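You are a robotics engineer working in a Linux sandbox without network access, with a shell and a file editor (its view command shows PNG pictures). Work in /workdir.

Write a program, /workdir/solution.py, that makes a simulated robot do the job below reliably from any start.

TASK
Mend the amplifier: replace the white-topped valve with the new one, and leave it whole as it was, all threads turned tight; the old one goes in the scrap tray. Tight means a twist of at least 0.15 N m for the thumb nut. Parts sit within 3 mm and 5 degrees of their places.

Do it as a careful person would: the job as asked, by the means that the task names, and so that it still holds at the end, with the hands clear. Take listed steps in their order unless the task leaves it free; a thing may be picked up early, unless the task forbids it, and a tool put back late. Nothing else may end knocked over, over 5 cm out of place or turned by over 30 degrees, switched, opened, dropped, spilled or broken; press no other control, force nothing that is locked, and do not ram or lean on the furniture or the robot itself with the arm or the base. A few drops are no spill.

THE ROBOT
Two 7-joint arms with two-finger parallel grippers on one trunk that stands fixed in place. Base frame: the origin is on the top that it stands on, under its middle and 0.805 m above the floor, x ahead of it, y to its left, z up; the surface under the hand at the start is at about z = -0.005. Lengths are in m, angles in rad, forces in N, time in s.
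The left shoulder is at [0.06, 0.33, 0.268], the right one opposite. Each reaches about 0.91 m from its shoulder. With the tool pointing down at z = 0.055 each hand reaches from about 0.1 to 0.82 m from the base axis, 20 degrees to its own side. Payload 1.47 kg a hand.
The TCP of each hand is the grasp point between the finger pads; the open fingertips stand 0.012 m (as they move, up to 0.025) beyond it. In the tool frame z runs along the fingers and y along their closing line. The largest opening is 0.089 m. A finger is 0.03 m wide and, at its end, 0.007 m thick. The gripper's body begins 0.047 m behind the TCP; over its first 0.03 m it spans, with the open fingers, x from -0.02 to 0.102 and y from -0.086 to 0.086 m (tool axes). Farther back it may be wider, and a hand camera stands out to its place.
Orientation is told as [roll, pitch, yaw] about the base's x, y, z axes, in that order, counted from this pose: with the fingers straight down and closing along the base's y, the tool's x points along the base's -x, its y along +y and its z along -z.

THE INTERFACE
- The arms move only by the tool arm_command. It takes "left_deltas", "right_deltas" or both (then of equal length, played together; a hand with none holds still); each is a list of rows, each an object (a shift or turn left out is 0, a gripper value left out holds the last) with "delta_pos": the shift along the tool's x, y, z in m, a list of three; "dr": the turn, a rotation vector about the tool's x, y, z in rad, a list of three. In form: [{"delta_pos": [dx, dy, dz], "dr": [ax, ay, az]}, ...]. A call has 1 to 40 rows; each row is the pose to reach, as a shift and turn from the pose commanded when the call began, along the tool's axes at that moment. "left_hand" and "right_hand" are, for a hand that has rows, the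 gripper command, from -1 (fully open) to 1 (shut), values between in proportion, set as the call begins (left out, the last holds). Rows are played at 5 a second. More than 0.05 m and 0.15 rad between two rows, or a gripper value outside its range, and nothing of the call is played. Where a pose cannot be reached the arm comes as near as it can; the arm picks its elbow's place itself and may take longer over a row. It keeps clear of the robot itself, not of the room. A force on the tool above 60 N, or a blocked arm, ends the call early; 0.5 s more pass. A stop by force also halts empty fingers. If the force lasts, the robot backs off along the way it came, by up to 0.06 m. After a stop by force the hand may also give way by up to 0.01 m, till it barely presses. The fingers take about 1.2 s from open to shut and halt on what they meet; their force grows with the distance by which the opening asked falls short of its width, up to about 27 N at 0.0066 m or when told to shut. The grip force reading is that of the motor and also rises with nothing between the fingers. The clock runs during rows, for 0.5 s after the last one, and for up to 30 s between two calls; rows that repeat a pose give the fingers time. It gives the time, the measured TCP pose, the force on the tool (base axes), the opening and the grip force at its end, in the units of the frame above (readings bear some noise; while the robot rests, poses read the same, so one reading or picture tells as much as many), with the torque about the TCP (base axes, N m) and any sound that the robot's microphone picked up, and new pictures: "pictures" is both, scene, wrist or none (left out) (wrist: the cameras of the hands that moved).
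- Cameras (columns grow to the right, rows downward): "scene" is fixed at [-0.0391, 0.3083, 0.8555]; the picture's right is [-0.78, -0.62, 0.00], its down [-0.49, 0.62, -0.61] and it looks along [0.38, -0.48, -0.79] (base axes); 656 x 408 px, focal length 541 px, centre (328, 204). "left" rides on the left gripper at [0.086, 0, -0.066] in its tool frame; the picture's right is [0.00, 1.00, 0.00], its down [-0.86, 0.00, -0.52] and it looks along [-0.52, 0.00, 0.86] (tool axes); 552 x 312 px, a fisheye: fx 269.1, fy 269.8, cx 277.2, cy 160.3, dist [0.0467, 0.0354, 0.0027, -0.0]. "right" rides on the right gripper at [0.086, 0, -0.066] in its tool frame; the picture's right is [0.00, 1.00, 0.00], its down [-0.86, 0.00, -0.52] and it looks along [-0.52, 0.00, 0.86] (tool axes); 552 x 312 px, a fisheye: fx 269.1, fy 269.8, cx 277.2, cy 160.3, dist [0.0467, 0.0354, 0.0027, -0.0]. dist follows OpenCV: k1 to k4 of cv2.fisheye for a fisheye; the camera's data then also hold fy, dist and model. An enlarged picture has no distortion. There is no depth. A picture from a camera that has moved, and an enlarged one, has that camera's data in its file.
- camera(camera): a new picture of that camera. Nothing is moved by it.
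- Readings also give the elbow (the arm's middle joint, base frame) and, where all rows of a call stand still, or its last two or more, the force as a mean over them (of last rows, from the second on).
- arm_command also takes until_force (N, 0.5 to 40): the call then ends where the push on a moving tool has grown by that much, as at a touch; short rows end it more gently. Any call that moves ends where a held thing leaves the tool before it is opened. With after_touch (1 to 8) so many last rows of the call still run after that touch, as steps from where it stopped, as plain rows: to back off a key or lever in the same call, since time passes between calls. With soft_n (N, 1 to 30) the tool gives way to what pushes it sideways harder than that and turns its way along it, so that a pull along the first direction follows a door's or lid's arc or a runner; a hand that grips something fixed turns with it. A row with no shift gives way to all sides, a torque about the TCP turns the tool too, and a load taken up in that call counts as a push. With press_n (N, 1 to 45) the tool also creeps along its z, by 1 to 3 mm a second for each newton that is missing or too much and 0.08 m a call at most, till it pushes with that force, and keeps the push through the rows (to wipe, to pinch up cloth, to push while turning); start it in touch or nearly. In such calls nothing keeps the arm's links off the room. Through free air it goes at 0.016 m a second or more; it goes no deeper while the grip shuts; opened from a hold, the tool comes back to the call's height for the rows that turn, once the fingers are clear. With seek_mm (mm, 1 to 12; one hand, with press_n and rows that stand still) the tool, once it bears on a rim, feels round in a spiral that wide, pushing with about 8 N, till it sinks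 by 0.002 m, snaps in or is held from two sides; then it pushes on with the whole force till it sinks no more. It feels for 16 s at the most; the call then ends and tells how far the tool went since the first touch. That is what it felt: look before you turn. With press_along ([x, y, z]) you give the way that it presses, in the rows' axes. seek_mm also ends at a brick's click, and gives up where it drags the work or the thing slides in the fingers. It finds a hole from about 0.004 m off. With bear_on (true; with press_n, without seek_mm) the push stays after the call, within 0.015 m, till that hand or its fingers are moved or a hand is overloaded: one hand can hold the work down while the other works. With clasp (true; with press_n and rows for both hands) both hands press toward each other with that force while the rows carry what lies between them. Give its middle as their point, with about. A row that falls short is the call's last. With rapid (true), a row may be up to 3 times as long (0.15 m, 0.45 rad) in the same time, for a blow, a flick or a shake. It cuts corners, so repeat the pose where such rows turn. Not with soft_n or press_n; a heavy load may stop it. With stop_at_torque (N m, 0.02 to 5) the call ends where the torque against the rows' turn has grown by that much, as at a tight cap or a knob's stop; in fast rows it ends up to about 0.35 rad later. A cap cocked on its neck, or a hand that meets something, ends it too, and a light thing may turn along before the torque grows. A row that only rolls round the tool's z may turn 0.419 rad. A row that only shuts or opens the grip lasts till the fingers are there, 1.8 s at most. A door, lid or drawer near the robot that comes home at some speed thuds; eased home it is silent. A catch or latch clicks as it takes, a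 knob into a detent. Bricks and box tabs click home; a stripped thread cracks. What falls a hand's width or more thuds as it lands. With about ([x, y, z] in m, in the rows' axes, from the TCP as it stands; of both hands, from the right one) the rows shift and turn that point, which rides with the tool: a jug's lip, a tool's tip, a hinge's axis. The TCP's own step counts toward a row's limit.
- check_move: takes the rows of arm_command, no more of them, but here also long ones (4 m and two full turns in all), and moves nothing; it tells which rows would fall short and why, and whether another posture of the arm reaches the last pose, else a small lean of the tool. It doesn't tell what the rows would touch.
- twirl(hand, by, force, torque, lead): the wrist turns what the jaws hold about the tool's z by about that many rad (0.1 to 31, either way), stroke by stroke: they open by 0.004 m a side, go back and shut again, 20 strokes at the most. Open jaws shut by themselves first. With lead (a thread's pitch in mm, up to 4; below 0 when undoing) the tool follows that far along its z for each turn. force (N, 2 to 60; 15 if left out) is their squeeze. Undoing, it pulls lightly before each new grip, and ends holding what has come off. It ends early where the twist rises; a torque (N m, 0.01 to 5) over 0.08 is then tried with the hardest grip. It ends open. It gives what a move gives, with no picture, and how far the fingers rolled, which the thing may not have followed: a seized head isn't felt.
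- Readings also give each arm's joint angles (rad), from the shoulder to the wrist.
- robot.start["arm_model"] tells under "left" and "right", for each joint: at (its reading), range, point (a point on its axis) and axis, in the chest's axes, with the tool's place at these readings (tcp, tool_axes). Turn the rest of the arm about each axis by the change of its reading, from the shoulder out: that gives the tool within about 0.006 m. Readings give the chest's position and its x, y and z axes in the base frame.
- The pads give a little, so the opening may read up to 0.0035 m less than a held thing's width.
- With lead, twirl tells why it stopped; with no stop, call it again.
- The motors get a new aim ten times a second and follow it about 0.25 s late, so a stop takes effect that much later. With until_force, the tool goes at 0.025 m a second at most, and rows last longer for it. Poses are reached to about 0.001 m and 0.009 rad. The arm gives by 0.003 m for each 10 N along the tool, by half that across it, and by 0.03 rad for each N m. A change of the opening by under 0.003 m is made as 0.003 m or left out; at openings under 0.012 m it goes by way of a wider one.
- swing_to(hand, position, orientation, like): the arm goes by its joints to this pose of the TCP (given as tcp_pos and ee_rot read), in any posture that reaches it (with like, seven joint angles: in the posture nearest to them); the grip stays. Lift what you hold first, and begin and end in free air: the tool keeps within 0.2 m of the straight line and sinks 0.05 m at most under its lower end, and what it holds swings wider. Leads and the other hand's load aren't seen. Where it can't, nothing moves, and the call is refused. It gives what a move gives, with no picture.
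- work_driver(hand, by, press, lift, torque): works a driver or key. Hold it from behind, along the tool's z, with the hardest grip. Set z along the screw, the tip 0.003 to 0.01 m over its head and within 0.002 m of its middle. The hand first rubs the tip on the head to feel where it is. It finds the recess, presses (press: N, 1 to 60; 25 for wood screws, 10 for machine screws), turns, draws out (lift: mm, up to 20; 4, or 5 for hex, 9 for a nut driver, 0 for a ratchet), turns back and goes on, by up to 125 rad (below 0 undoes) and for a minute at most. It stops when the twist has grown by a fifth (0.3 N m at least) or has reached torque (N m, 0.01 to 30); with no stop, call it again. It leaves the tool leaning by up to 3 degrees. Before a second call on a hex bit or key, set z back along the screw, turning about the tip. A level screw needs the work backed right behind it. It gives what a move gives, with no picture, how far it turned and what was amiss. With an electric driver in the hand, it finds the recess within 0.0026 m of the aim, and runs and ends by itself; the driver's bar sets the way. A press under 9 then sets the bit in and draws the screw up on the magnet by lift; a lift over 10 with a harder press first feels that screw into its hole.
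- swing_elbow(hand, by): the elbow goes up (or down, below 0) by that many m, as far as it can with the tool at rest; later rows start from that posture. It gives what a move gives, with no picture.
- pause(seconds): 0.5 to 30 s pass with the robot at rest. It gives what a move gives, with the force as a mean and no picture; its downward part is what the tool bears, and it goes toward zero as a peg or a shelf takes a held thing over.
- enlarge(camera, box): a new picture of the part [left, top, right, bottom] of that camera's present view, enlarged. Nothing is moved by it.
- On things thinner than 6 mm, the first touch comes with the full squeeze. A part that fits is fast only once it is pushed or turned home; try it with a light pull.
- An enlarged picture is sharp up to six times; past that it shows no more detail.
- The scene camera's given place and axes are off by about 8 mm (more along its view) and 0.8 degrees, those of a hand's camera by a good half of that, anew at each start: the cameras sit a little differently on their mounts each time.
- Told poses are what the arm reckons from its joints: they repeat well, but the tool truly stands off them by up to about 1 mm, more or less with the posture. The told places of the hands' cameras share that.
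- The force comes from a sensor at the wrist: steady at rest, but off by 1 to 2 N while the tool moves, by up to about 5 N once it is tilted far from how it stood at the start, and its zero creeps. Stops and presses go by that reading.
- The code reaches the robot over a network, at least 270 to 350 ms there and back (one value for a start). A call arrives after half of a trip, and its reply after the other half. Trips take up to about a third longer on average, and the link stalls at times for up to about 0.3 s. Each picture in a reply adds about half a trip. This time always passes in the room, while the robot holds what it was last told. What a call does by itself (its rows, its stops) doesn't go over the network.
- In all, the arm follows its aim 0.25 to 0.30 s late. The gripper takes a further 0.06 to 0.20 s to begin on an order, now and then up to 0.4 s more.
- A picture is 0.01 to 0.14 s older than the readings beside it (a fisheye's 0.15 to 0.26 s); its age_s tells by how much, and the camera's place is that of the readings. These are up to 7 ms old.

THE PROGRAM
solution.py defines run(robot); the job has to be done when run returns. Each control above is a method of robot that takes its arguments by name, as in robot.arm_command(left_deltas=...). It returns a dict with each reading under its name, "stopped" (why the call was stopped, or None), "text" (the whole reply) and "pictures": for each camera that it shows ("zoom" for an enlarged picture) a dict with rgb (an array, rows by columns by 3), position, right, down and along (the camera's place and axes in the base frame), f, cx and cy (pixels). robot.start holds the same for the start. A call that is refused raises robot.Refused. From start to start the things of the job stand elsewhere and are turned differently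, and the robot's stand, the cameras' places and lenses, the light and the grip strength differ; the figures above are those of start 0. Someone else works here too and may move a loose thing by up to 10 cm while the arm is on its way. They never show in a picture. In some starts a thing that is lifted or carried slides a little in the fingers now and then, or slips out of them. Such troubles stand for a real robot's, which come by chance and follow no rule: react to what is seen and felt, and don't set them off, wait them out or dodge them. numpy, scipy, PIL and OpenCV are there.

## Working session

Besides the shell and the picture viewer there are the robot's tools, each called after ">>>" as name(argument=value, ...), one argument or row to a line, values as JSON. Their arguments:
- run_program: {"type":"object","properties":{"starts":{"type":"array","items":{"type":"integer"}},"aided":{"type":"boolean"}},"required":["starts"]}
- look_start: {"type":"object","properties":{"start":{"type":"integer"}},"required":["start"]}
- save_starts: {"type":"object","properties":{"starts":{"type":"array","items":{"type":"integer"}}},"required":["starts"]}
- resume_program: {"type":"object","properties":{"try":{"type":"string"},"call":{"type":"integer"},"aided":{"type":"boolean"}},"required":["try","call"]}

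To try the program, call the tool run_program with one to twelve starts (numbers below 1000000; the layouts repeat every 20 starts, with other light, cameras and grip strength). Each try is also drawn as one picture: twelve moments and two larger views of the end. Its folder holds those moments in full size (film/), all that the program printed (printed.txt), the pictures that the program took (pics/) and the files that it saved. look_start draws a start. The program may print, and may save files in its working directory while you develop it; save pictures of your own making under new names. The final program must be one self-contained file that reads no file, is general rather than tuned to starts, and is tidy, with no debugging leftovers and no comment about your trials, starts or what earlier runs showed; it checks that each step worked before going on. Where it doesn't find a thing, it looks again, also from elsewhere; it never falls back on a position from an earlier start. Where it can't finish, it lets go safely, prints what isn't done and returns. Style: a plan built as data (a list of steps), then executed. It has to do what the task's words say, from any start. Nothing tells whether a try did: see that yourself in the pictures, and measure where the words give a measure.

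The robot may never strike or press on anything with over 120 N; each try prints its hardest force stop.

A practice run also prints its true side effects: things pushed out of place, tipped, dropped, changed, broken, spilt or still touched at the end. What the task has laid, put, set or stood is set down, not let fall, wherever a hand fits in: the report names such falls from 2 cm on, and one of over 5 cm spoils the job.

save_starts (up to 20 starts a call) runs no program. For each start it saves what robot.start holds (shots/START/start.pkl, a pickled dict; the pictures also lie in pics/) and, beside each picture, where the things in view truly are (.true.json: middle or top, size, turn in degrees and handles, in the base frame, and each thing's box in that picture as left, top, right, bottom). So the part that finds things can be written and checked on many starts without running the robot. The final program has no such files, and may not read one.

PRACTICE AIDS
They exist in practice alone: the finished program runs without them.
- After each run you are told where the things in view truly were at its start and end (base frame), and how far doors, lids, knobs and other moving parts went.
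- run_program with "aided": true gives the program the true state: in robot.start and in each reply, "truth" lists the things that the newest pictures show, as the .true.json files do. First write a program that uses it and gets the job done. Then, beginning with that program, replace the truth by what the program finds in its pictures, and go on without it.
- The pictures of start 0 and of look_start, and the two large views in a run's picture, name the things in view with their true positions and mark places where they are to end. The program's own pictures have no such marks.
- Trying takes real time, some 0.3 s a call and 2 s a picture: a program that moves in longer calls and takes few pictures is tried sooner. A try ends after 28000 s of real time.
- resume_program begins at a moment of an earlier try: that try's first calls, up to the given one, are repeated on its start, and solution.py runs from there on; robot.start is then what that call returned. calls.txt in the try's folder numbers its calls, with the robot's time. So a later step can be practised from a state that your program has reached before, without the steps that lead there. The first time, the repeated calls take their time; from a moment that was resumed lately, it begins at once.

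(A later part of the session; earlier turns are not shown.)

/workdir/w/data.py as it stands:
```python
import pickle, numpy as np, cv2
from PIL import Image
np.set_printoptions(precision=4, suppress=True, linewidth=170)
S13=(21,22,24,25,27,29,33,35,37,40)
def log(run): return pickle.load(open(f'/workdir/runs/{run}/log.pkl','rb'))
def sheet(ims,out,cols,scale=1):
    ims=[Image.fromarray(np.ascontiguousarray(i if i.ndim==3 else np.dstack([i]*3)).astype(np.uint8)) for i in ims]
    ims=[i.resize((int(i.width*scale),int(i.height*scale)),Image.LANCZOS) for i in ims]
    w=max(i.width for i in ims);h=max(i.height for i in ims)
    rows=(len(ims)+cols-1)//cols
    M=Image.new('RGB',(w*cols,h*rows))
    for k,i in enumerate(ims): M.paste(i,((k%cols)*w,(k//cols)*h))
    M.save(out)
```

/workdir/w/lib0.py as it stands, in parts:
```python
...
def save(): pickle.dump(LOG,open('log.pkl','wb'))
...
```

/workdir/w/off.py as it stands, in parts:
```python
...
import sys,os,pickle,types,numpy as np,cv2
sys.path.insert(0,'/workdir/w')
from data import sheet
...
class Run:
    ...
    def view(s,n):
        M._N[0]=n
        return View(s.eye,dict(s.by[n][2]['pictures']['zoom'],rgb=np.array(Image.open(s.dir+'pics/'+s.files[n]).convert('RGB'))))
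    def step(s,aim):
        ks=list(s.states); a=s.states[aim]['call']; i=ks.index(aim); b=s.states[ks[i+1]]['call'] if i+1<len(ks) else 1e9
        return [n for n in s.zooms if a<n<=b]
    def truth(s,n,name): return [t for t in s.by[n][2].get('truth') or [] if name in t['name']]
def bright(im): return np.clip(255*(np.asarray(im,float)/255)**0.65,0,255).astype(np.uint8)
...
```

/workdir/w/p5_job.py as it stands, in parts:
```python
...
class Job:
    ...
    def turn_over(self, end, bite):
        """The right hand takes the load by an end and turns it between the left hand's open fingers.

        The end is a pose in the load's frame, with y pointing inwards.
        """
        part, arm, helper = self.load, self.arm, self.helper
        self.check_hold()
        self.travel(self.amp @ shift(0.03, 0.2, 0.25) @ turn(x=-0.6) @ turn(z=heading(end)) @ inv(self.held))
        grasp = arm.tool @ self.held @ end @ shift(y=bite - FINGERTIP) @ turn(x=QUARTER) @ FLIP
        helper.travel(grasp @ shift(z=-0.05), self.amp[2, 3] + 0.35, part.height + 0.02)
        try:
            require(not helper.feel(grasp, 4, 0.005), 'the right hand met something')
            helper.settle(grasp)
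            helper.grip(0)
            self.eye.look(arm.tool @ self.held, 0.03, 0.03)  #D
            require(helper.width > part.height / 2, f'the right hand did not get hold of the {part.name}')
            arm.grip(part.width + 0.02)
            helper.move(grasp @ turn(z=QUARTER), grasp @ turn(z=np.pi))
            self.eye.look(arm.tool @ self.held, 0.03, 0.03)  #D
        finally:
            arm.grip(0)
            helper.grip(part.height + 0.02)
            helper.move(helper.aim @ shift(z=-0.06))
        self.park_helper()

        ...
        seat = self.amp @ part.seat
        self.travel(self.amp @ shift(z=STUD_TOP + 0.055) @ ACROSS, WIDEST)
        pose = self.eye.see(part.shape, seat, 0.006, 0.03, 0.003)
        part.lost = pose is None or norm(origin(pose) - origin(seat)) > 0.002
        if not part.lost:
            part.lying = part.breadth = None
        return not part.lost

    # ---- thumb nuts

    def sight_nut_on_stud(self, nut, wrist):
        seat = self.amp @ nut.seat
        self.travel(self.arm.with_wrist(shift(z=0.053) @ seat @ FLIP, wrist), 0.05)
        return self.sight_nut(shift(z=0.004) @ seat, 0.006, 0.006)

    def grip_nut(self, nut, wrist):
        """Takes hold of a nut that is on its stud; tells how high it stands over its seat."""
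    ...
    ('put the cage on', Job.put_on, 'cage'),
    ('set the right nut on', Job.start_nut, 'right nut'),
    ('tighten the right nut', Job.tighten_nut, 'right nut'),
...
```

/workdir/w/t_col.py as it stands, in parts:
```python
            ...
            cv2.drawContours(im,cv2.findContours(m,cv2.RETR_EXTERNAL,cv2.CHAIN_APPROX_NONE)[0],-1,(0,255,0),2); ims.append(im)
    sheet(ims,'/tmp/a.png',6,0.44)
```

```bash
cd /workdir; cat w/nt.sh; w/nt.sh 029_start165 144 231 190 | head -110; cat > /tmp/a.py <<'E'
import sys; sys.path.insert(0,'/workdir/w')
from off import *
R=Run('029_start165'); z=R.step('set the right nut on')[2:]
for n in z[-1:]: print(R.truth(n,'thumb nut'))
ims=[cv2.putText(cv2.resize(bright(R.view(n).rgb),(480,360)),str(n),(5,25),0,0.8,(255,255,0),2) for n in z][:8]
ims+= [ims[0]*0]*(8-len(ims))
Image.fromarray(np.vstack([np.hstack(ims[i:i+4]) for i in range(0,8,4)])).save('/tmp/a.png')
E
python3 /tmp/a.py
```

```text
#!/bin/bash
# nt.sh run from to [width]
awk -F'[][ ]' -v a=$2 -v b=$3 '$2>=a && $2<=b' /workdir/runs/$1/notes.txt | sed -e 's/ T \[[^]]*\]//' -e 's/  */ /g' -e "s/{'until_force': \([0-9.]*\)}/u\1/" -e 's/stopped in row \([0-9]*\) (\w* hand): the force on the tool changed[^"]*/STOP \1/' | cut -c1-${4:-170}
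[146 346.7] . l [0.3647 0.2786 0.2271] e [0. 0. 0.] [-0. 0. 0.] w 0.0099 F [-0.3 -0.2 -0.1] q [ 0.5 -0.6 -0.3 2.6 -0.2 1.2 -1.3] 
[147 348.1] ===== undo the right nut
[148 352.0] . l [0.3382 0.3191 0.2695] e [-0.6 -0.4 0.3] [ 1. -6. -3.] w 0.0887 F [ 0.4 -0.1 -0.1] q [ 0.3 -0.7 -0.2 2.5 -0.1 1.3 -0.7] 
[149 352.0] search right nut 0 0.9548 [0.4051 0.2705 0.0122]
[151 352.0] see (0.012, 0.012) 0.8859 [0.16 0.26 0.87] [-0. 0. -0.] [0.4058 0.2707 0.0131]
[152 352.0] check every row is in reach
[152 352.0] chose 0.0123 [ 0.3535 -0.1397 0.0281 1.3175 -0. 0. ]
[153 360.6] . l [0.4096 0.2808 0.1391] e [-0.4 -0.1 0.6] [ 3. 1. -0.] w 0.058 F [0.2 0. 0.1] q [-0.1 -0.3 0.2 2.6 0.1 0.8 1.3] 
[154 364.2] . l [0.4102 0.2808 0.0731] e [ 0.2 -0.1 0. ] [ 3. 3. -0.] w 0.058 F [ 0.2 -0.2 0. ] q [-0.1 -0.1 0.3 2.7 0. 0.6 1.3] u6 
[156 365.6] see (0.012, 0.012) 0.9313 [-0.63 0.56 -0.73] [0. 0. 0.] [0.4061 0.27 0.0123]
[157 367.5] . l [0.4106 0.2806 0.0632] e [0.2 0.5 0.9] [ 3. 1. -0.] w 0.058 F [-0.1 0.1 -0.1] q [-0.1 -0.1 0.3 2.7 0. 0.5 1.3] 
[158 368.9] . l [0.4106 0.2807 0.0632] e [0.2 0.6 0.9] [ 3. 1. -0.] w 0.0381 F [0.1 0.3 0. ] q [-0.1 -0.1 0.3 2.7 0. 0.5 1.3] 
[159 371.4] . l [0.4106 0.2801 0.0318] e [ 0.2 -0. 0.5] [ 3. 1. -0.] w 0.0381 F [-0.1 0.1 -0.1] q [-0.1 0. 0.3 2.7 -0. 0.4 1.3] u5 
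[160 373.1] . l [0.4108 0.28 0.0275] e [ 0.4 -0.1 0.2] [ 3. 1. -0.] w 0.0381 F [0.1 0.3 0. ] q [-0.1 0.1 0.2 2.7 -0. 0.4 1.4] u3 
[161 374.4] . l [0.4108 0.28 0.0277] e [ 0.4 -0.1 0.4] [ 3. 1. -0.] w 0.0381 F [ 0.3 0.2 -0.3] q [-0.1 0.1 0.2 2.7 -0. 0.4 1.4] 
[162 375.6] . l [0.4108 0.28 0.0277] e [ 0.7 -0.2 0.4] [ 4. 2. -0.] w 0.0381 F [ 0.3 0.1 -0.2] q [-0.1 0.1 0.2 2.7 -0. 0.4 1.4] 
[163 377.0] . l [0.4106 0.281 0.0277] e [0.8 0.7 0.4] [ 6. 2. -1.] w 0.0381 F [ 0. -0.1 0.1] q [-0.1 0.1 0.2 2.7 -0. 0.4 1.3] 
[164 378.2] . l [0.41 0.28 0.0277] e [0.3 0.2 0.4] [-1. 1. 0.] w 0.0381 F [-0.3 0.7 -0.3] q [-0.1 0.1 0.3 2.7 -0. 0.4 1.3] 
[165 379.9] . l [0.41 0.2804 0.0279] e [0.3 0.6 0.6] [-1. 1. 1.] w 0.0229 F [0.1 0.5 0.3] q [-0.1 0.1 0.3 2.7 -0. 0.4 1.3] 
[166 381.8] . l [0.4099 0.2799 0.0528] e [0.2 0.1 0.5] [-1. 1. 1.] w 0.0229 F [ 0.3 0. -0.7] q [-0.1 -0. 0.3 2.7 0. 0.5 1.3] u12 
[167 381.8] check every row is in reach
[167 381.8] chose 0.0034 [ 0.3115 0.0774 0.0272 -1.7547 -0. -0. ]
[168 389.1] . l [0.37 0.3538 0.143 ] e [-0.5 -0.4 0.8] [-0. -3. 2.] w 0.0229 F [ 0.3 0.3 -0.4] q [ 0.4 -0.5 -0.4 2.7 -0.3 0.9 -1.6] 
[169 393.4] . l [0.3707 0.3542 0.0579] e [0.2 0. 0.7] [-0. -3. 2.] w 0.0229 F [ 0.4 0.1 -0.5] q [ 0.4 -0.2 -0.5 2.8 -0.2 0.5 -1.6] u6 
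[171 394.8] see (0.012, 0.012) 0.6583 [-0.12 0.55 -0.91] [ 2. -1. 0.] [0.3719 0.3657 0.0422]
[171 394.8] held right nut [ 0.14 0.54 -1. ] [ 2. -2. -0.]
[172 396.6] . l [0.3696 0.3539 0.0536] e [-0.7 0.2 0.4] [ 2. -5. 1.] w 0.0229 F [ 0.2 0.6 -0.2] q [ 0.4 -0.2 -0.5 2.8 -0.2 0.5 -1.6] 
[173 400.5] . l [0.3706 0.354 0.028 ] e [ 0.3 0.3 14.8] [ 2. -5. 1.] w 0.0229 F [0.4 0. 0.2] q [ 0.4 -0.1 -0.5 2.8 -0.1 0.4 -1.7] u3 ["STOP 15"]
[174 402.0] . l [0.3705 0.354 0.0279] e [-0.1 0. -0.1] [-0. 0. 0.] w 0.0375 F [0.2 0. 0.2] q [ 0.4 -0.1 -0.5 2.8 -0.1 0.4 -1.7] 
[175 403.5] . l [0.3705 0.3541 0.0681] e [-0.1 0.1 0.1] [-0. -2. 0.] w 0.0375 F [ 0.2 0. -0.2] q [ 0.4 -0.2 -0.5 2.8 -0.2 0.6 -1.6] 
[175 403.5] ===== set the right nut on
[176 405.8] . l [0.3709 0.3534 0.2696] e [ 0.3 -0.6 0.4] [0. 2. 0.] w 0.0375 F [ 0.1 0.1 -0.2] q [ 0.4 -0.6 -0.3 2.4 -0.2 1.3 -1.6] 
[176 405.8] swing from [ 0.353 -0.614 -0.342 2.436 -0.202 1.295 -1.55 ]
[177 408.2] . l [0.3074 0.1368 0.2695] e [0.5 1.1 0.3] [-0. -1. 2.] w 0.0375 F [ 0.3 0.2 -0.1] q [ 0.7 -0.6 0. 2.4 0. 1.3 -1. ] {'swing': 0.0} 
[178 411.6] . l [0.3071 0.1351 0.1996] e [ 0.2 -0.6 0.4] [-0. -1. 2.] w 0.0883 F [0.3 0.1 0. ] q [ 0.7 -0.5 0. 2.6 0. 1. -1. ] 
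[179 411.6] see (0.005, 0.005) 0.8868 [-0.28 -0.11 -0. ] [0. 0. 0.] [0.3153 0.2171 0.1442]
[180 411.6] see (0.005, 0.005) 1.0 [-0.05 -0.07 0. ] [-0. 0. 0.] [0.2981 0.0541 0.1442]
[180 411.6] amp [0.3067 0.1356 0.1442] -0.1051 -0.0008 span 0.164
[181 411.6] check every row is in reach
[181 411.6] chose 0.0126 [0.3246 0.1151 0.0272 0.0925 0. 0. ]
[182 419.3] . l [0.3821 0.3676 0.1386] e [-0.3 0.2 0.1] [2. 2. 3.] w 0.0583 F [ 0.2 0.3 -0.1] q [-0. -0.4 -0.1 2.7 -0. 0.8 0.1] 
[183 423.0] . l [0.3822 0.3668 0.0721] e [-0.2 -0.6 -0.1] [2. 2. 2.] w 0.0583 F [ 0.1 0.2 -0.2] q [-0. -0.2 -0.1 2.8 -0. 0.6 0.1] u6 
[185 424.4] see (0.012, 0.012) 0.7662 [-0.16 0. 0.26] [ 0. 0. -0.] [0.3717 0.365 0.0125]
[186 426.2] . l [0.3831 0.3672 0.0627] e [ 0.7 -0. 0.2] [2. 0. 2.] w 0.0583 F [ 0.2 0.2 -0.4] q [-0. -0.1 -0.1 2.8 -0. 0.5 0.1] 
[187 427.7] . l [0.383 0.3671 0.0627] e [ 0.6 -0.1 0.2] [2. 0. 2.] w 0.0384 F [0.2 0.1 0. ] q [-0. -0.1 -0.1 2.8 -0. 0.5 0.1] 
[188 430.2] . l [0.3831 0.367 0.0312] e [ 0.7 -0.2 -0.3] [2. 2. 2.] w 0.0384 F [-0.3 0.3 0. ] q [-0. -0. -0.1 2.8 -0. 0.4 0.1] u5 
[189 431.9] . l [0.3827 0.3671 0.0276] e [ 0.3 -0.1 0.1] [2. 0. 2.] w 0.0384 F [0.3 0.2 0. ] q [-0. -0. -0.1 2.8 -0. 0.4 0.1] u3 
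[190 433.1] . l [0.3827 0.367 0.0276] e [ 0.3 -0.2 0.1] [2. 0. 2.] w 0.0384 F [0. 0.1 0.1] q [-0. -0. -0.1 2.8 -0. 0.4 0.1] 
[191 434.4] . l [0.3826 0.367 0.0276] e [ 0.4 -0.4 0.1] [3. 1. 3.] w 0.0384 F [0.2 0.2 0. ] q [-0. -0. -0.1 2.8 -0. 0.4 0.1] 
[192 435.9] . l [0.3827 0.367 0.0276] e [ 0.5 -0.4 0.1] [3. 1. 3.] w 0.0232 F [0.4 0.2 0.1] q [-0. -0. -0.1 2.8 -0. 0.4 0.1] 
[193 437.8] . l [0.3825 0.367 0.0524] e [ 0.3 -0.4 -0.1] [3. 1. 3.] w 0.0232 F [ 0. 0.5 -0.8] q [-0. -0.1 -0.1 2.8 -0. 0.5 0.1] u12 
[194 437.8] see (0.012, 0.012) 0.6655 [-0.04 0.25 -0.32] [ 9. 2. -0.] [0.3715 0.3646 0.0371]
[194 437.8] held right nut [ 0.13 0.34 -0.65] [ 8. 2. -1.]
[195 443.5] . l [0.3598 0.3495 0.2558] e [ 0.2 0.1 -0.1] [-2. 3. -0.] w 0.0232 F [-0.3 0.1 -1.9] q [-0.2 -0.4 -0.2 2.4 0.4 1.5 1. ] 
[196 451.0] . r [0.3518 0.2588 0.293 ] e [ 1.6 -0.8 -1.2] [-4. -0. -0.] w 0.0335 F [-0.3 1.3 1.1] q [ 0.8 0.2 0.3 2. 1.2 0.2 -3.1] 
[197 452.3] . r [0.3506 0.2591 0.287 ] e [ 0.4 -0.5 -1.5] [-4. -0. 1.] w 0.0335 F [-0.6 1.2 1. ] q [ 0.6 0.2 0.6 2. 1.2 0.2 -3. ] u6 
[199 456.6] . r [0.3557 0.3003 0.2588] e [ 1.2 -0.3 -1.4] [-5. -0. 1.] w 0.0335 F [-0.4 1.1 0.8] q [ 0.7 0.4 0.6 1.8 1.1 0.1 -3. ] u4 
[200 457.8] . r [0.3554 0.3002 0.2592] e [ 0.9 -0.4 -1. ] [-4. -0. 1.] w 0.0335 F [-0.2 1.1 0.7] q [ 0.7 0.4 0.6 1.8 1.1 0.1 -3. ] 
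[201 459.1] . r [0.3555 0.3002 0.2591] e [ 1.6 -0.7 -1.1] [-6. -0. 1.] w 0.0335 F [-0.5 1.1 0.8] q [ 0.7 0.4 0.6 1.8 1.1 0.1 -3. ] 
[202 460.4] . r [0.3547 0.2999 0.2586] e [ 1.4 -1.2 -1.6] [-1. 2. 1.] w 0.0335 F [-0.4 1.4 1.2] q [ 0.7 0.4 0.6 1.8 1.2 0.1 -3.1] 
[203 461.7] . r [0.3545 0.301 0.2589] e [ 1.4 -0.5 -1.3] [3. 3. 2.] w 0.0335 F [-0.7 0.9 0.8] q [ 0.7 0.4 0.6 1.8 1.2 0.1 -3.1] 
[204 463.6] . r [0.3543 0.3014 0.2596] e [ 1.2 -0.1 -0.6] [5. 1. 2.] w 0.0093 F [-0.6 2.2 3.5] q [ 0.7 0.4 0.6 1.8 1.2 0.1 -3.1] 
[206 465.8] . l [0.3597 0.3489 0.256 ] e [ 0.1 -0.5 0.1] [ 1. 2. -1.] w 0.044 F [-0.1 0.5 -1.7] q [-0.2 -0.4 -0.2 2.4 0.4 1.5 1. ] 
[207 472.1] . r [0.3562 0.3006 0.2594] e [ 1.7 -0. -0.8] [-2. -2. 1.] w 0.0093 F [-0.2 1.2 0.9] q [0.9 0.4 0.2 1.8 1.3 0.2 0. ] 
[209 474.4] . l [0.3599 0.3486 0.2559] e [ 0.3 -0.8 0. ] [ 1. 2. -1.] w 0.0232 F [-0.2 -1.3 -1.2] q [-0.2 -0.4 -0.2 2.4 0.4 1.5 1. ] 
[210 475.9] . r [0.3557 0.3001 0.2589] e [ 1.2 -0.5 -1.3] [-1. -3. 1.] w 0.0335 F [-0.5 1.2 1. ] q [0.9 0.4 0.2 1.8 1.3 0.2 0. ] 
[211 477.4] . r [0.3508 0.2509 0.2932] e [ 1.5 -0.5 -1. ] [-1. -3. 1.] w 0.0335 F [-0.5 1.2 1.2] q [0.9 0.2 0.2 2. 1.3 0.3 0. ] 
[212 479.4] . r [0.3503 0.251 0.3233] e [ 1. -0.4 -0.9] [-1. -3. 1.] w 0.0335 F [-0.7 1.2 0.8] q [0.9 0.1 0.2 2. 1.2 0.3 0.2] u13.2 
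[214 487.6] . r [ 0.2481 -0.5597 0.3997] e [-1.9 0.3 -0.3] [-3. 1. -3.] w 0.0335 F [0.2 0.6 0.4] q [ 0.6 -1.1 -0.7 2. -0.6 2. -2. ] 
[215 494.9] . l [0.3144 0.2054 0.2021] e [ 0.5 -0.7 0.2] [ 1. -1. -2.] w 0.0232 F [0.7 0.3 0.3] q [ 0.6 -0.7 -0.1 2.7 -0.1 1.1 -1.2] 
[216 497.4] . l [0.2971 0.0423 0.2064] e [ 0.4 -0.7 -0.5] [ 1. 0. -0.] w 0.0232 F [ 0.2 0.3 -0.1] q [ 0.7 -0.3 0.1 2.4 0.1 1. -0.8] 
[217 497.4] see (0.005, 0.005) 0.7379 [ 0. -0.22 -0. ] [ 0. -0. -0.] [0.2981 0.0539 0.1442]
[218 497.4] see (0.012, 0.012) 0.8965 [-0.36 0.29 -0.95] [-26. 0. -0.] [0.2981 0.0538 0.1857]
[218 497.4] held right nut [ 0.05 0.07 -1.41] [-27. -1. -1.]
[219 500.1] . l [0.2972 0.0418 0.1813] e [ 0.6 -0.3 0.3] [-2. -0. -1.] w 0.0232 F [0.4 0.1 0.1] q [ 0.7 -0.3 0.2 2.4 0. 1. -0.8] 
[220 501.4] . l [0.2962 0.0415 0.1812] e [-0.1 -0.8 0.2] [-4. -0. -1.] w 0.0232 F [ 0.4 0.1 -0.1] q [ 0.7 -0.3 0.2 2.4 0. 1. -0.8] 
[221 502.6] . l [0.297 0.0432 0.1811] e [0.5 0.6 0.1] [-5. -0. -2.] w 0.0232 F [0. 0. 0.] q [ 0.7 -0.3 0.2 2.5 0. 1. -0.8] 
[222 503.9] . l [0.2962 0.0414 0.1808] e [-0.1 -0.6 -0.2] [ 1. 3. -2.] w 0.0232 F [0. 0.2 0.1] q [ 0.7 -0.3 0.2 2.4 0. 1. -0.8] 
[223 505.2] . l [0.2966 0.0415 0.1808] e [ 0. -0.9 -0.2] [ 1. 2. -5.] w 0.0232 F [ 0.4 -0.3 -0.3] q [ 0.7 -0.3 0.2 2.4 0. 1. -0.8] 
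[224 506.5] . l [0.2971 0.0418 0.1808] e [ 0.5 -1. -0.2] [-1. 2. -4.] w 0.0232 F [0.3 0.5 0. ] q [ 0.7 -0.3 0.2 2.4 0. 1. -0.8] 
[225 507.8] . l [0.2968 0.043 0.1807] e [ 0.5 0.1 -0.3] [-2. 2. -5.] w 0.0232 F [0.2 0.5 0.3] q [ 0.7 -0.3 0.2 2.5 0. 1. -0.8] 
[226 509.1] . l [0.2968 0.043 0.1807] e [ 0.6 0.6 -0.3] [-3. 1. -5.] w 0.0232 F [0.3 0.5 0.2] q [ 0.7 -0.3 0.2 2.5 0. 1. -0.8] 
[227 512.0] . l [0.2967 0.0429 0.1725] e [0.5 0.5 0.5] [-3. 1. -5.] w 0.0232 F [0.2 0.1 0.4] q [ 0.7 -0.3 0.2 2.5 0. 0.9 -0.8] u3 ["STOP 9"]
[227 512.0] offer [0. 0. 0.] sunk 5.5354
[228 513.3] . l [0.2967 0.0429 0.1725] e [ 0. 0. 14.5] [ 0. 0. -0.] w 0.0232 F [0. 0.4 0.8] q [ 0.7 -0.3 0.2 2.5 0. 0.9 -0.8] u3 ["STOP 2"]
[229 514.8] . l [0.2967 0.0429 0.1725] e [0. 0. 0.] [-1. 0. 9.] w 0.0381 F [0.2 0.2 0.2] q [ 0.7 -0.3 0.2 2.5 0. 0.9 -0.8] 
[230 516.2] . l [0.2963 0.0423 0.2121] e [-0.4 -0.6 -0.4] [-1. 0. 9.] w 0.0381 F [-0.1 0.3 0. ] q [ 0.7 -0.3 0.2 2.4 0. 1.1 -0.8] 
[231 516.2] see (0.012, 0.012) 1.0 [-0.26 -0.16 -0.17] [ 0. 0. -0.] [0.2978 0.054 0.152 ]
[231 516.2] ===== tighten the right nut
[{'name': 'thumb nut', 'centre': [0.422, 0.385, 0.006], 'size': [0.023, 0.023, 0.013], 'yaw': -139.0, 'tilt': 0, 'foot_top_z': [0.0, 0.013]}, {'name': 'thumb nut', 'centre': [0.298, 0.055, 0.146], 'size': [0.023, 0.023, 0.013], 'yaw': -133.0, 'tilt': 0, 'foot_top_z': [0.139, 0.152]}]
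```

View /tmp/a.png

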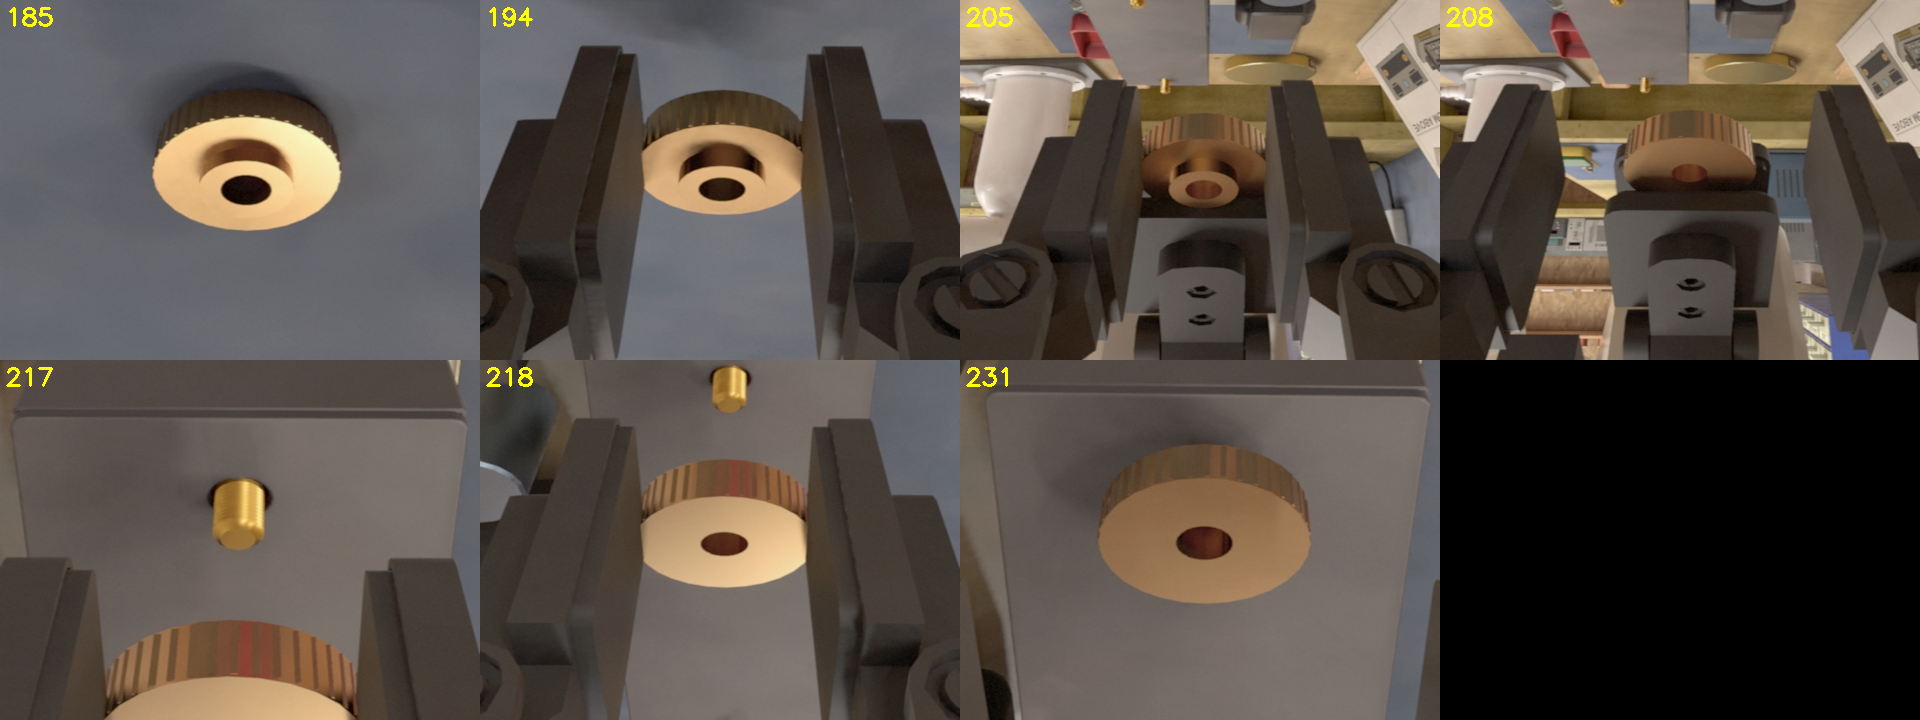

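```bash
cd /workdir; sed -i 's/shift(0.03, 0.2, 0.25) @ turn(x=-0.6)/shift(0.03, 0.2, 0.25) @ turn(x=-1.0)/' w/p5_job.py; python3 w/build.py run="025_start178:undo the right:138:right nut,025_start181:undo the right:146:right nut" skip="range(4,12)" stop="tighten the right nut"
```

```text
resume 025_start178 call 138 330.9
resume 025_start181 call 146 346.5
1598 lines
```

>>> resume_program(
  try="025_start178",
  call=138,
  aided=true,
)

```text
start 178: the program ran to its end; ended at 496 s after 82 calls; force stops 0; side effects: none; picture: runs/030_start178/film.png
truly, at the start (base frame, m): valve cage middle [0.304, 0.093, 0.093], turned -90.0 degrees; preamp valve middle [0.304, 0.136, 0.077], turned -90.0 degrees; mains valve middle [0.304, 0.048, 0.081], turned -90.0 degrees; new valve middle [0.203, 0.064, 0.015], turned -28.0 degrees; thumb nut middle [0.305, 0.174, 0.145], turned 87.0 degrees; thumb nut middle [0.304, 0.01, 0.145], turned -90.0 degrees; white-topped valve middle [0.304, 0.092, 0.084], turned -90.0 degrees; scrap tray top [0.324, -0.185, 0.009], turned -34.0 degrees; fret file middle [0.538, 0.002, 0.483], turned -91.0 degrees; fret rubber middle [0.553, -0.229, 0.488], turned -89.0 degrees; punch stand middle [0.647, -0.281, 0.502], turned 89.0 degrees; guitar slide middle [0.571, 0.212, 0.506], turned -91.0 degrees; guitar slide middle [0.631, 0.212, 0.506], turned -91.0 degrees; guitar slide middle [0.63, 0.27, 0.506], turned -90.0 degrees; amplifier middle [0.334, 0.092, 0.077], turned -90.0 degrees; amplifier leaflet middle [0.558, -0.004, 0.139], turned -102.0 degrees
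truly, at the end (base frame, m): valve cage middle [0.304, 0.093, 0.093], turned -90.0 degrees; preamp valve middle [0.304, 0.137, 0.077], turned -90.0 degrees; mains valve middle [0.304, 0.049, 0.081], turned -90.0 degrees; new valve middle [0.205, 0.063, 0.015], turned -28.0 degrees; thumb nut middle [0.395, 0.352, 0.011], turned 163.0 degrees; thumb nut middle [0.304, 0.011, 0.151], turned -8.0 degrees; white-topped valve middle [0.304, 0.093, 0.084], turned -90.0 degrees; scrap tray top [0.324, -0.184, 0.009], turned -34.0 degrees; amplifier middle [0.334, 0.093, 0.077], turned -90.0 degrees; amplifier board middle [0.289, 0.083, 0.01], turned -90.0 degrees; amplifier leaflet middle [0.558, -0.004, 0.139], turned -102.0 degrees; scrap tray middle [0.324, -0.184, 0.017], turned -34.0 degrees; fret file middle [0.538, 0.002, 0.483], turned -91.0 degrees; felt polishing block middle [0.238, -0.347, 0.014], turned -90.0 degrees; open wax tin middle [0.398, -0.348, 0.006], turned 90.0 degrees
truly, parts that move: bench tuner switch turns from 0 (shut) to 50 (open) degrees: -0 at the start, -0 to -0 on the way, -0 at the end; battery tester test button slides from 0 (shut) to 4 (open) mm: -0 at the start, -0 to -0 on the way, -0 at the end; height gauge switch turns from 0 (shut) to 50 (open) degrees: -0 at the start, -0 to -0 on the way, -0 at the end; strings drawer slides from 0 (shut) to 336 (open) mm: 0 at the start, 0 to 0 on the way, 0 at the end
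calls 220 clock 495.4 wall 158 cpu 3
```

>>> resume_program(
  try="025_start181",
  call=146,
  aided=true,
)

```text
start 181: the program ran to its end; ended at 552 s after 109 calls; force stops 0; side effects: none; picture: runs/031_start181/film.png
truly, at the start (base frame, m): valve cage middle [0.335, 0.024, 0.093], turned -96.0 degrees; preamp valve middle [0.34, 0.068, 0.077], turned -96.0 degrees; mains valve middle [0.33, -0.02, 0.081], turned -96.0 degrees; new valve middle [0.298, -0.14, 0.015], turned 52.0 degrees; thumb nut middle [0.344, 0.105, 0.145], turned -96.0 degrees; thumb nut middle [0.326, -0.058, 0.145], turned -96.0 degrees; white-topped valve middle [0.335, 0.024, 0.084], turned -96.0 degrees; scrap tray top [0.316, -0.281, 0.008], turned -96.0 degrees; guitar slide middle [0.624, 0.234, 0.505], turned -94.0 degrees; amplifier middle [0.365, 0.02, 0.077], turned -96.0 degrees; guitar slide middle [0.69, 0.286, 0.505], turned -93.0 degrees; amplifier leaflet middle [0.55, -0.135, 0.139], turned -103.0 degrees; amplifier board middle [0.319, 0.016, 0.01], turned -96.0 degrees; scrap tray middle [0.316, -0.281, 0.017], turned -96.0 degrees; bench tuner switch middle [0.572, 0.274, 0.04], turned to -0.0 degrees (shut 0.0, open 50.0)
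truly, at the end (base frame, m): valve cage middle [0.335, 0.024, 0.093], turned -96.0 degrees; preamp valve middle [0.34, 0.068, 0.077], turned -96.0 degrees; mains valve middle [0.33, -0.02, 0.081], turned -96.0 degrees; new valve middle [0.298, -0.14, 0.015], turned 52.0 degrees; thumb nut middle [0.453, 0.27, 0.011], turned -122.0 degrees; thumb nut middle [0.326, -0.057, 0.151], turned 100.0 degrees; white-topped valve middle [0.335, 0.024, 0.084], turned -96.0 degrees; scrap tray top [0.316, -0.281, 0.008], turned -96.0 degrees; amplifier middle [0.365, 0.021, 0.077], turned -96.0 degrees; amplifier board middle [0.319, 0.016, 0.01], turned -96.0 degrees; amplifier leaflet middle [0.55, -0.135, 0.139], turned -103.0 degrees; scrap tray middle [0.316, -0.281, 0.017], turned -96.0 degrees; fret rubber middle [0.541, -0.271, 0.488], turned -93.0 degrees; felt polishing block middle [0.221, -0.406, 0.013], turned -96.0 degrees; fret setter middle [0.609, -0.436, 0.548], turned 83.0 degrees; open wax tin middle [0.38, -0.424, 0.005], turned -96.0 degrees
truly, parts that move: bench tuner switch turns from 0 (shut) to 50 (open) degrees: -0 at the start, -0 to -0 on the way, -0 at the end; battery tester test button slides from 0 (shut) to 4 (open) mm: -0 at the start, -0 to -0 on the way, -0 at the end; height gauge switch turns from 0 (shut) to 50 (open) degrees: -0 at the start, -0 to -0 on the way, -0 at the end
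Setback while trying to undo the right nut: what was held slipped out
calls 255 clock 551.9 wall 200 cpu 4
```

```bash
cd /workdir; for r in 030_start178 031_start181; do echo == $r; w/nt.sh $r 0 999 170 | grep -v "\. l \|check every" | head -48; done
```

```text
== 030_start178
[141 335.1] ===== undo the right nut
[143 338.4] search right nut 0 0.8223 [0.3087 0.2185 0.0174]
[145 338.4] see (0.012, 0.012) 0.7053 [ 4.27 -8.56 44.41] [ 0. 0. -0.] [0.3129 0.2099 0.0618]
[146 338.4] chose 0.0121 [ 0.2756 -0.4068 0.0768 1.9688 0. 0. ]
[150 351.7] see (0.012, 0.012) 0.9223 [-1. -0.01 -0.69] [ 0. -0. 0.] [0.3139 0.2099 0.0611]
[163 370.6] chose 0.0034 [ 0.2864 -0.0494 0.0324 -1.53 0. -0. ]
[167 384.1] see (0.012, 0.012) 0.6592 [ 0.05 -0.58 0.19] [ 6. -0. 0.] [0.3451 0.3258 0.0479]
[167 384.1] held right nut [-0.03 -0.56 -0.09] [ 6. -3. 0.]
[171 392.8] ===== set the right nut on
[172 395.1] swing from [ 0.756 -0.803 -0.522 2.471 -0.368 1.415 -1.141]
[175 399.6] see (0.005, 0.005) 0.7222 [-0.2 1.59 -0. ] [0. 0. 0.] [0.3045 0.1757 0.1494]
[176 399.6] see (0.005, 0.005) 1.0 [-0.34 0.25 0. ] [ 0. -0. -0.] [0.303 0.0104 0.1494]
[176 399.6] amp [0.3037 0.093 0.1494] -0.0095 0.0044 span 0.1653
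[177 399.6] chose 0.0126 [ 0.2971 -0.0109 0.0324 0.0023 0. 0. ]
[181 411.7] see (0.012, 0.012) 0.7448 [0.32 0.97 1.06] [ 0. 0. -0.] [0.345 0.3271 0.0185]
[189 424.2] see (0.012, 0.012) 0.7039 [-0.23 -0.15 0.4 ] [ 5. -1. 0.] [0.3446 0.3271 0.0435]
[189 424.2] held right nut [-0.01 -0.13 0.12] [ 4. -2. 2.]
[191 437.6] . r [0.336 0.2421 0.3208] e [1.1 1.1 2.1] [ 2. 0. -2.] w 0.0336 F [-0.7 -0.7 0.4] q [ 0.7 0.2 0.4 1.8 0.3 0.7 -2.2] 
[192 440.4] . r [0.3365 0.2687 0.2785] e [1.2 0.8 1.9] [ 2. 0. -2.] w 0.0336 F [-0.7 -0.5 0.2] q [ 0.7 0.3 0.4 1.7 0.2 0.6 -2.2] u4 
[193 441.7] . r [0.3366 0.2685 0.2788] e [1.3 0.6 2.2] [ 2. -2. -2.] w 0.0336 F [-0.8 -0.4 0.2] q [ 0.7 0.3 0.4 1.7 0.2 0.6 -2.2] 
[194 443.0] . r [0.3366 0.2685 0.2788] e [2.1 0.9 2.2] [ 3. -3. -3.] w 0.0336 F [-0.7 -0.5 0.2] q [ 0.7 0.3 0.4 1.7 0.2 0.6 -2.2] 
[195 444.3] . r [0.3349 0.2686 0.2789] e [1.2 1.4 2.3] [ 5. -4. -4.] w 0.0336 F [-0.7 -0.7 0.4] q [ 0.7 0.3 0.4 1.8 0.2 0.6 -2.2] 
[196 445.6] . r [0.335 0.2687 0.2788] e [1.1 1.9 2.2] [ 6. -5. -5.] w 0.0336 F [-0.7 -0.7 0.3] q [ 0.7 0.3 0.4 1.8 0.2 0.6 -2.2] 
[197 446.9] . r [0.3345 0.2671 0.2788] e [0.4 0.8 2.2] [ 7. -6. -6.] w 0.0336 F [-0.7 -0.9 0.1] q [ 0.7 0.3 0.4 1.8 0.2 0.6 -2.2] 
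[198 448.2] . r [0.336 0.2679 0.2789] e [1.4 1.1 2.3] [2. 1. 2.] w 0.0336 F [-0.2 -0.7 0.5] q [ 0.7 0.3 0.4 1.7 0.2 0.6 -2.2] 
[199 449.5] . r [0.3357 0.2677 0.2789] e [1.6 0.9 2.3] [ 5. -3. -2.] w 0.0336 F [-0.5 -0.5 0.4] q [ 0.7 0.3 0.4 1.8 0.2 0.6 -2.2] 
[200 451.4] . r [0.3356 0.2673 0.2784] e [1.5 0.5 1.8] [ 4. -1. -2.] w 0.0088 F [-0.4 -2.5 0.4] q [ 0.7 0.3 0.4 1.8 0.2 0.6 -2.2] 
[203 459.9] . r [0.3365 0.2686 0.2781] e [1.2 0.7 1.5] [ 5. -5. -1.] w 0.0088 F [-1. -0.7 0.2] q [1. 0.3 0. 1.7 0.4 0.6 0.8] 
[206 463.8] . r [0.3366 0.2685 0.2784] e [1.3 0.6 1.8] [ 5. -3. 1.] w 0.0333 F [-0.3 -0.7 -0.1] q [1. 0.3 0. 1.7 0.4 0.6 0.8] 
[207 465.2] . r [0.3362 0.2362 0.3292] e [1.3 0.6 2.1] [ 5. -3. 1.] w 0.0333 F [-0.6 -0.8 0.3] q [1. 0.2 0. 1.8 0.4 0.7 0.8] 
[208 467.3] . r [0.3356 0.2362 0.359 ] e [0.7 0.6 1.9] [ 5. -3. 1.] w 0.0333 F [-0.5 -0.8 0.4] q [1. 0.1 0. 1.7 0.4 0.8 0.9] u12.3 
[210 475.2] . r [ 0.2476 -0.5596 0.4022] e [-2.4 0.4 2.2] [-4. -1. -6.] w 0.0333 F [-0.1 -0.3 0.2] q [ 0.9 -1.2 -0.6 2. -0.8 2.2 -1.8] 
[213 485.6] see (0.005, 0.005) 0.7445 [ 0.27 0.61 -0. ] [-0. 0. -0.] [0.3032 0.011 0.1494]
[214 485.6] see (0.012, 0.012) 0.9003 [-0.01 -0.22 1.11] [ 6. 4. -0.] [0.3026 0.0098 0.193 ]
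[214 485.6] held right nut [-0.02 -0.42 1.04] [5. 2. 1.]
[216 490.9] offer [0. 0. 0.] sunk 4.8462
[220 495.4] see (0.012, 0.012) 0.98 [ 0.17 -0.13 0.67] [-0. 0. -0.] [0.3031 0.0102 0.1581]
[220 495.4] ===== tighten the right nut
== 031_start181
[149 350.6] ===== undo the right nut
[151 353.9] search right nut 0 0.8663 [0.4076 0.1386 0.0171]
[153 353.9] see (0.012, 0.012) 0.1682 [-0.35 -0.04 -8.01] [-0. 0. 0.] [0.4059 0.1387 0.0091]
[154 353.9] see (0.012, 0.012) 0.95 [-1.6 -4.13 44.31] [-0. 0. -0.] [0.4042 0.1348 0.0614]
[155 353.9] chose 0.0093 [ 0.3914 -0.4902 0.0764 1.9562 -0. 0. ]
[159 367.1] see (0.012, 0.012) 0.96 [ 0.17 -0.8 -1.07] [-0. -0. -0.] [0.4042 0.1356 0.0603]
[171 384.7] chose 0.0034 [ 0.3509 -0.2537 0.0321 -1.429 -0. 0. ]
[172 391.2] SETBACK undo the right nut what was held slipped out
[178 399.5] search right nut 0 0.9712 [0.4194 0.1713 0.0171]
[180 399.5] see (0.012, 0.012) 0.8243 [-0.16 -0.03 1.4 ] [-0. 0. 0.] [0.4192 0.1713 0.0185]
[181 399.5] chose 0.0124 [ 0.3972 -0.3907 0.0335 1.1342 -0. 0. ]
[185 411.8] see (0.012, 0.012) 0.9447 [ 1.01 -0.23 -0.97] [-0. -0. -0.] [0.4187 0.1722 0.0175]
[193 424.1] chose 0.0026 [ 0.348 -0.1683 0.0321 -1.5145 0. -0. ]
[197 436.4] see (0.012, 0.012) 0.646 [ 0.1 -0.08 -0.61] [1. 1. 0.] [0.4047 0.2827 0.0465]
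[197 436.4] held right nut [ 0.18 0.08 -0.59] [ 3. 0. -1.]
[201 445.0] ===== set the right nut on
[203 448.5] see (0.005, 0.005) 0.6759 [-0.23 1.23 -0. ] [-0. -0. 0.] [0.3441 0.1065 0.1491]
[204 448.5] see (0.005, 0.005) 1.0 [-0.35 0.46 0. ] [-0. 0. -0.] [ 0.3256 -0.0572 0.1491]
[204 448.5] amp [0.3348 0.0246 0.1491] -0.1127 0.0041 span 0.1648
[205 448.5] chose 0.0126 [ 0.3585 -0.1359 0.0321 0.024 0. 0. ]
[209 460.6] see (0.012, 0.012) 0.7451 [-0.26 -0.05 0.37] [-0. -0. -0.] [0.4044 0.2824 0.0175]
[221 478.1] see (0.012, 0.012) 0.6897 [0.21 0.28 0.43] [ 4. -1. -0.] [0.4037 0.2821 0.0428]
[221 478.1] held right nut [0.3 0.25 0.3 ] [ 2. -2. -0.]
[223 491.0] . r [0.3822 0.1691 0.3194] e [ 1.3 -0.1 1.2] [ 5. -4. -3.] w 0.0337 F [ 0.5 0.2 -0.8] q [ 1.5 0.1 -0.6 1.9 0.5 0.7 -2.4] 
[224 493.9] . r [0.3855 0.1962 0.2773] e [1.7 0.2 1.1] [ 3. -2. -3.] w 0.0337 F [ 0.2 0.1 -0.7] q [ 1.5 0.2 -0.5 1.9 0.6 0.7 -2.5] u4 
[225 495.2] . r [0.3854 0.1962 0.2772] e [1.6 0.2 1. ] [ 3. -2. -3.] w 0.0337 F [ 0.1 0.1 -1. ] q [ 1.5 0.2 -0.5 1.9 0.6 0.7 -2.5] 
[226 496.5] . r [0.3843 0.1962 0.2772] e [1.4 0.3 1. ] [ 5. -3. -5.] w 0.0337 F [ 0.4 0.1 -0.7] q [ 1.5 0.2 -0.5 1.9 0.6 0.7 -2.5] 
[227 497.8] . r [0.3847 0.1962 0.2772] e [2.1 0.4 1. ] [-4. -0. -6.] w 0.0337 F [ 0.3 -0.1 -0.6] q [ 1.5 0.2 -0.6 1.9 0.6 0.7 -2.5] 
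[228 499.1] . r [0.3835 0.1956 0.2771] e [ 1.4 -0.1 0.9] [ 4. -3. 1.] w 0.0337 F [ 0.7 0.4 -0.6] q [ 1.5 0.2 -0.5 1.9 0.6 0.7 -2.5] 
[229 500.4] . r [0.3845 0.1962 0.2773] e [2.2 0.3 1.1] [ -2. -10. -4.] w 0.0337 F [ 0.2 0.3 -0.8] q [ 1.5 0.2 -0.6 1.9 0.6 0.7 -2.5] 
[230 501.7] . r [0.3834 0.1959 0.2773] e [1.4 0.1 1.1] [ 2. -2. -6.] w 0.0337 F [ 0.3 0.3 -0.7] q [ 1.5 0.2 -0.5 1.9 0.6 0.7 -2.5] 
[231 503.6] . r [0.3835 0.1956 0.277 ] e [ 1.5 -0.2 0.8] [ 1. -2. -6.] w 0.0092 F [ 0.4 -1. -0.6] q [ 1.5 0.2 -0.5 1.9 0.6 0.7 -2.5] 
[234 511.8] . r [0.3853 0.1967 0.2771] e [1.5 0.7 0.9] [-4. -1. -4.] w 0.0092 F [ 0.2 0.2 -0.5] q [ 1.8 0.3 -0.9 1.9 0.8 0.7 0.6] 
[237 515.5] . r [0.3855 0.1962 0.277 ] e [1.7 0.2 0.8] [-4. 1. -1.] w 0.0337 F [ 0.3 0. -0.6] q [ 1.8 0.3 -0.9 1.9 0.8 0.7 0.6] 
[238 517.0] . r [0.3819 0.164 0.3277] e [1.6 0.2 1. ] [ 1. -2. -0.] w 0.0337 F [ 0.6 0.2 -1. ] q [ 1.9 0. -1. 1.9 0.5 0.8 0.7] 
[239 519.1] . r [0.3815 0.1638 0.3575] e [1.2 0. 0.8] [ 1. -2. -0.] w 0.0337 F [ 0.3 0.2 -0.8] q [ 1.9 0. -1. 1.9 0.4 0.8 0.8] u11.0 
[241 526.5] . r [ 0.2483 -0.5594 0.4011] e [-1.7 0.6 1.1] [-2. -1. -2.] w 0.0337 F [ 0.2 0.6 -0.3] q [ 1.4 -1.5 -0.4 1.9 -0.9 2.6 -1.4] 
[244 536.9] see (0.005, 0.005) 0.7538 [ 0.14 -0.13 -0. ] [-0. -0. -0.] [ 0.3257 -0.0574 0.1491]
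[245 536.9] see (0.012, 0.012) 0.8415 [-0.29 -0.78 1.88] [-1. 2. 0.] [ 0.3247 -0.0574 0.1942]
[245 536.9] held right nut [-0.12 -0.56 2.13] [-1. 2. -1.]
[251 547.5] offer [0. 0. 0.] sunk 4.8844
[255 551.9] see (0.012, 0.012) 0.99 [-0.07 -0.12 0.2 ] [-0. 0. -0.] [ 0.3255 -0.0573 0.1573]
[255 551.9] ===== tighten the right nut
```

```bash
cd /workdir; w/nt.sh 031_start181 155 176 200 | head -30
```

```text
[155 353.9] check every row is in reach
[155 353.9] chose 0.0093 [ 0.3914 -0.4902 0.0764 1.9562 -0. 0. ]
[156 363.9] . l [0.406 0.1451 0.143 ] e [ 0.6 -0.6 -0.4] [ 2. -2. 2.] w 0.058 F [0.5 0. 0.2] q [ 0.1 -0.1 0.3 2.5 0.1 0.8 1.9] 
[157 365.7] . l [0.4061 0.1453 0.1212] e [ 0.7 -0.4 -0.2] [ 2. -2. 2.] w 0.058 F [ 0.2 -0.3 0.1] q [ 0.1 -0.1 0.3 2.5 0. 0.8 1.9] u6 
[159 367.1] see (0.012, 0.012) 0.96 [ 0.17 -0.8 -1.07] [-0. -0. -0.] [0.4042 0.1356 0.0603]
[160 368.9] . l [0.4051 0.1466 0.1104] e [-0.2 0.1 0.1] [ 2. -2. 2.] w 0.058 F [ 0.5 -0.3 0.3] q [ 0.1 -0.1 0.3 2.5 0. 0.7 1.9] 
[161 370.4] . l [0.4052 0.1466 0.1104] e [-0.1 0.1 0.1] [ 2. -2. 2.] w 0.0381 F [ 0.4 -0.4 0.3] q [ 0.1 -0.1 0.3 2.5 0. 0.7 1.9] 
[162 372.9] . l [0.406 0.1463 0.0794] e [ 0.7 -0.2 0.1] [ 2. -2. 4.] w 0.0381 F [ 0.1 -0.2 0.1] q [ 0.1 0. 0.3 2.5 -0. 0.6 2. ] u5 
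[163 374.6] . l [0.4062 0.1464 0.0759] e [ 0.9 -0.1 0.6] [ 1. -3. 2.] w 0.0381 F [0.2 0.3 0. ] q [ 0.1 0. 0.3 2.5 -0. 0.6 2. ] u3 
[164 375.9] . l [0.4061 0.1463 0.075 ] e [ 0.8 -0.2 -0.3] [ 1. -3. 2.] w 0.0381 F [ 0.3 -0.2 0. ] q [ 0.1 0. 0.3 2.5 -0. 0.6 2. ] 
[165 377.2] . l [0.4061 0.1463 0.075 ] e [ 1.3 -0.4 -0.3] [ 1. -5. 3.] w 0.0381 F [ 0.3 -0.2 0. ] q [ 0.1 0. 0.3 2.5 -0. 0.6 2. ] 
[166 378.5] . l [0.4048 0.147 0.0749] e [ 0.4 0.2 -0.4] [ 2. -7. 4.] w 0.0381 F [ 0.5 0.1 -0.1] q [ 0.1 0. 0.3 2.5 -0. 0.6 2. ] 
[167 379.8] . l [0.4052 0.1461 0.075 ] e [ 0.5 -0.5 -0.3] [-0. -0. -4.] w 0.0381 F [ 0.5 0.2 -0.1] q [ 0.1 0. 0.3 2.5 -0. 0.6 2. ] 
[168 381.1] . l [0.4049 0.1468 0.075 ] e [ 0.2 -0. -0.3] [ 2. -6. 1.] w 0.0381 F [0.3 0.1 0.2] q [ 0.1 0. 0.3 2.5 -0. 0.6 2. ] 
[169 382.8] . l [0.4049 0.1468 0.0751] e [ 0.2 -0. -0.2] [ 2. -5. 1.] w 0.0219 F [0.3 0.1 0.4] q [ 0.1 0. 0.3 2.5 -0. 0.6 2. ] 
[170 384.7] . l [0.4052 0.1467 0.1004] e [ 0.5 -0.1 0.1] [ 2. -6. 1.] w 0.0219 F [ 0.4 0. -0.2] q [ 0.1 -0.1 0.3 2.5 0. 0.7 1.9] u12 
[171 384.7] check every row is in reach
[171 384.7] chose 0.0034 [ 0.3509 -0.2537 0.0321 -1.429 -0. 0. ]
[172 391.2] . l [0.4002 0.2356 0.2021] e [ 0.4 -6.3 55. ] [ -2. -5. 224.] w 0.0 F [ 0.8 0.2 -0.3] q [ 0.5 -0.4 -0.2 2.5 -0.1 1. -1.1] ['heard: thud', 'stopped in row 27 (left hand): the held thing lef
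[172 391.2] SETBACK undo the right nut what was held slipped out
[174 393.8] . l [0.4001 0.2356 0.202 ] e [-0.1 0. -0.1] [ 0. -1. 3.] w 0.01 F [ 0.4 -0.2 0. ] q [ 0.5 -0.4 -0.2 2.5 -0.1 1. -1.1] 
[175 394.9] . l [0.4001 0.2356 0.202 ] e [-0.1 0. -0.2] [ 0. -1. 3.] w 0.01 F [ 0.6 -0.3 0. ] q [ 0.5 -0.4 -0.2 2.5 -0.1 1. -1.1] u12.0 
```

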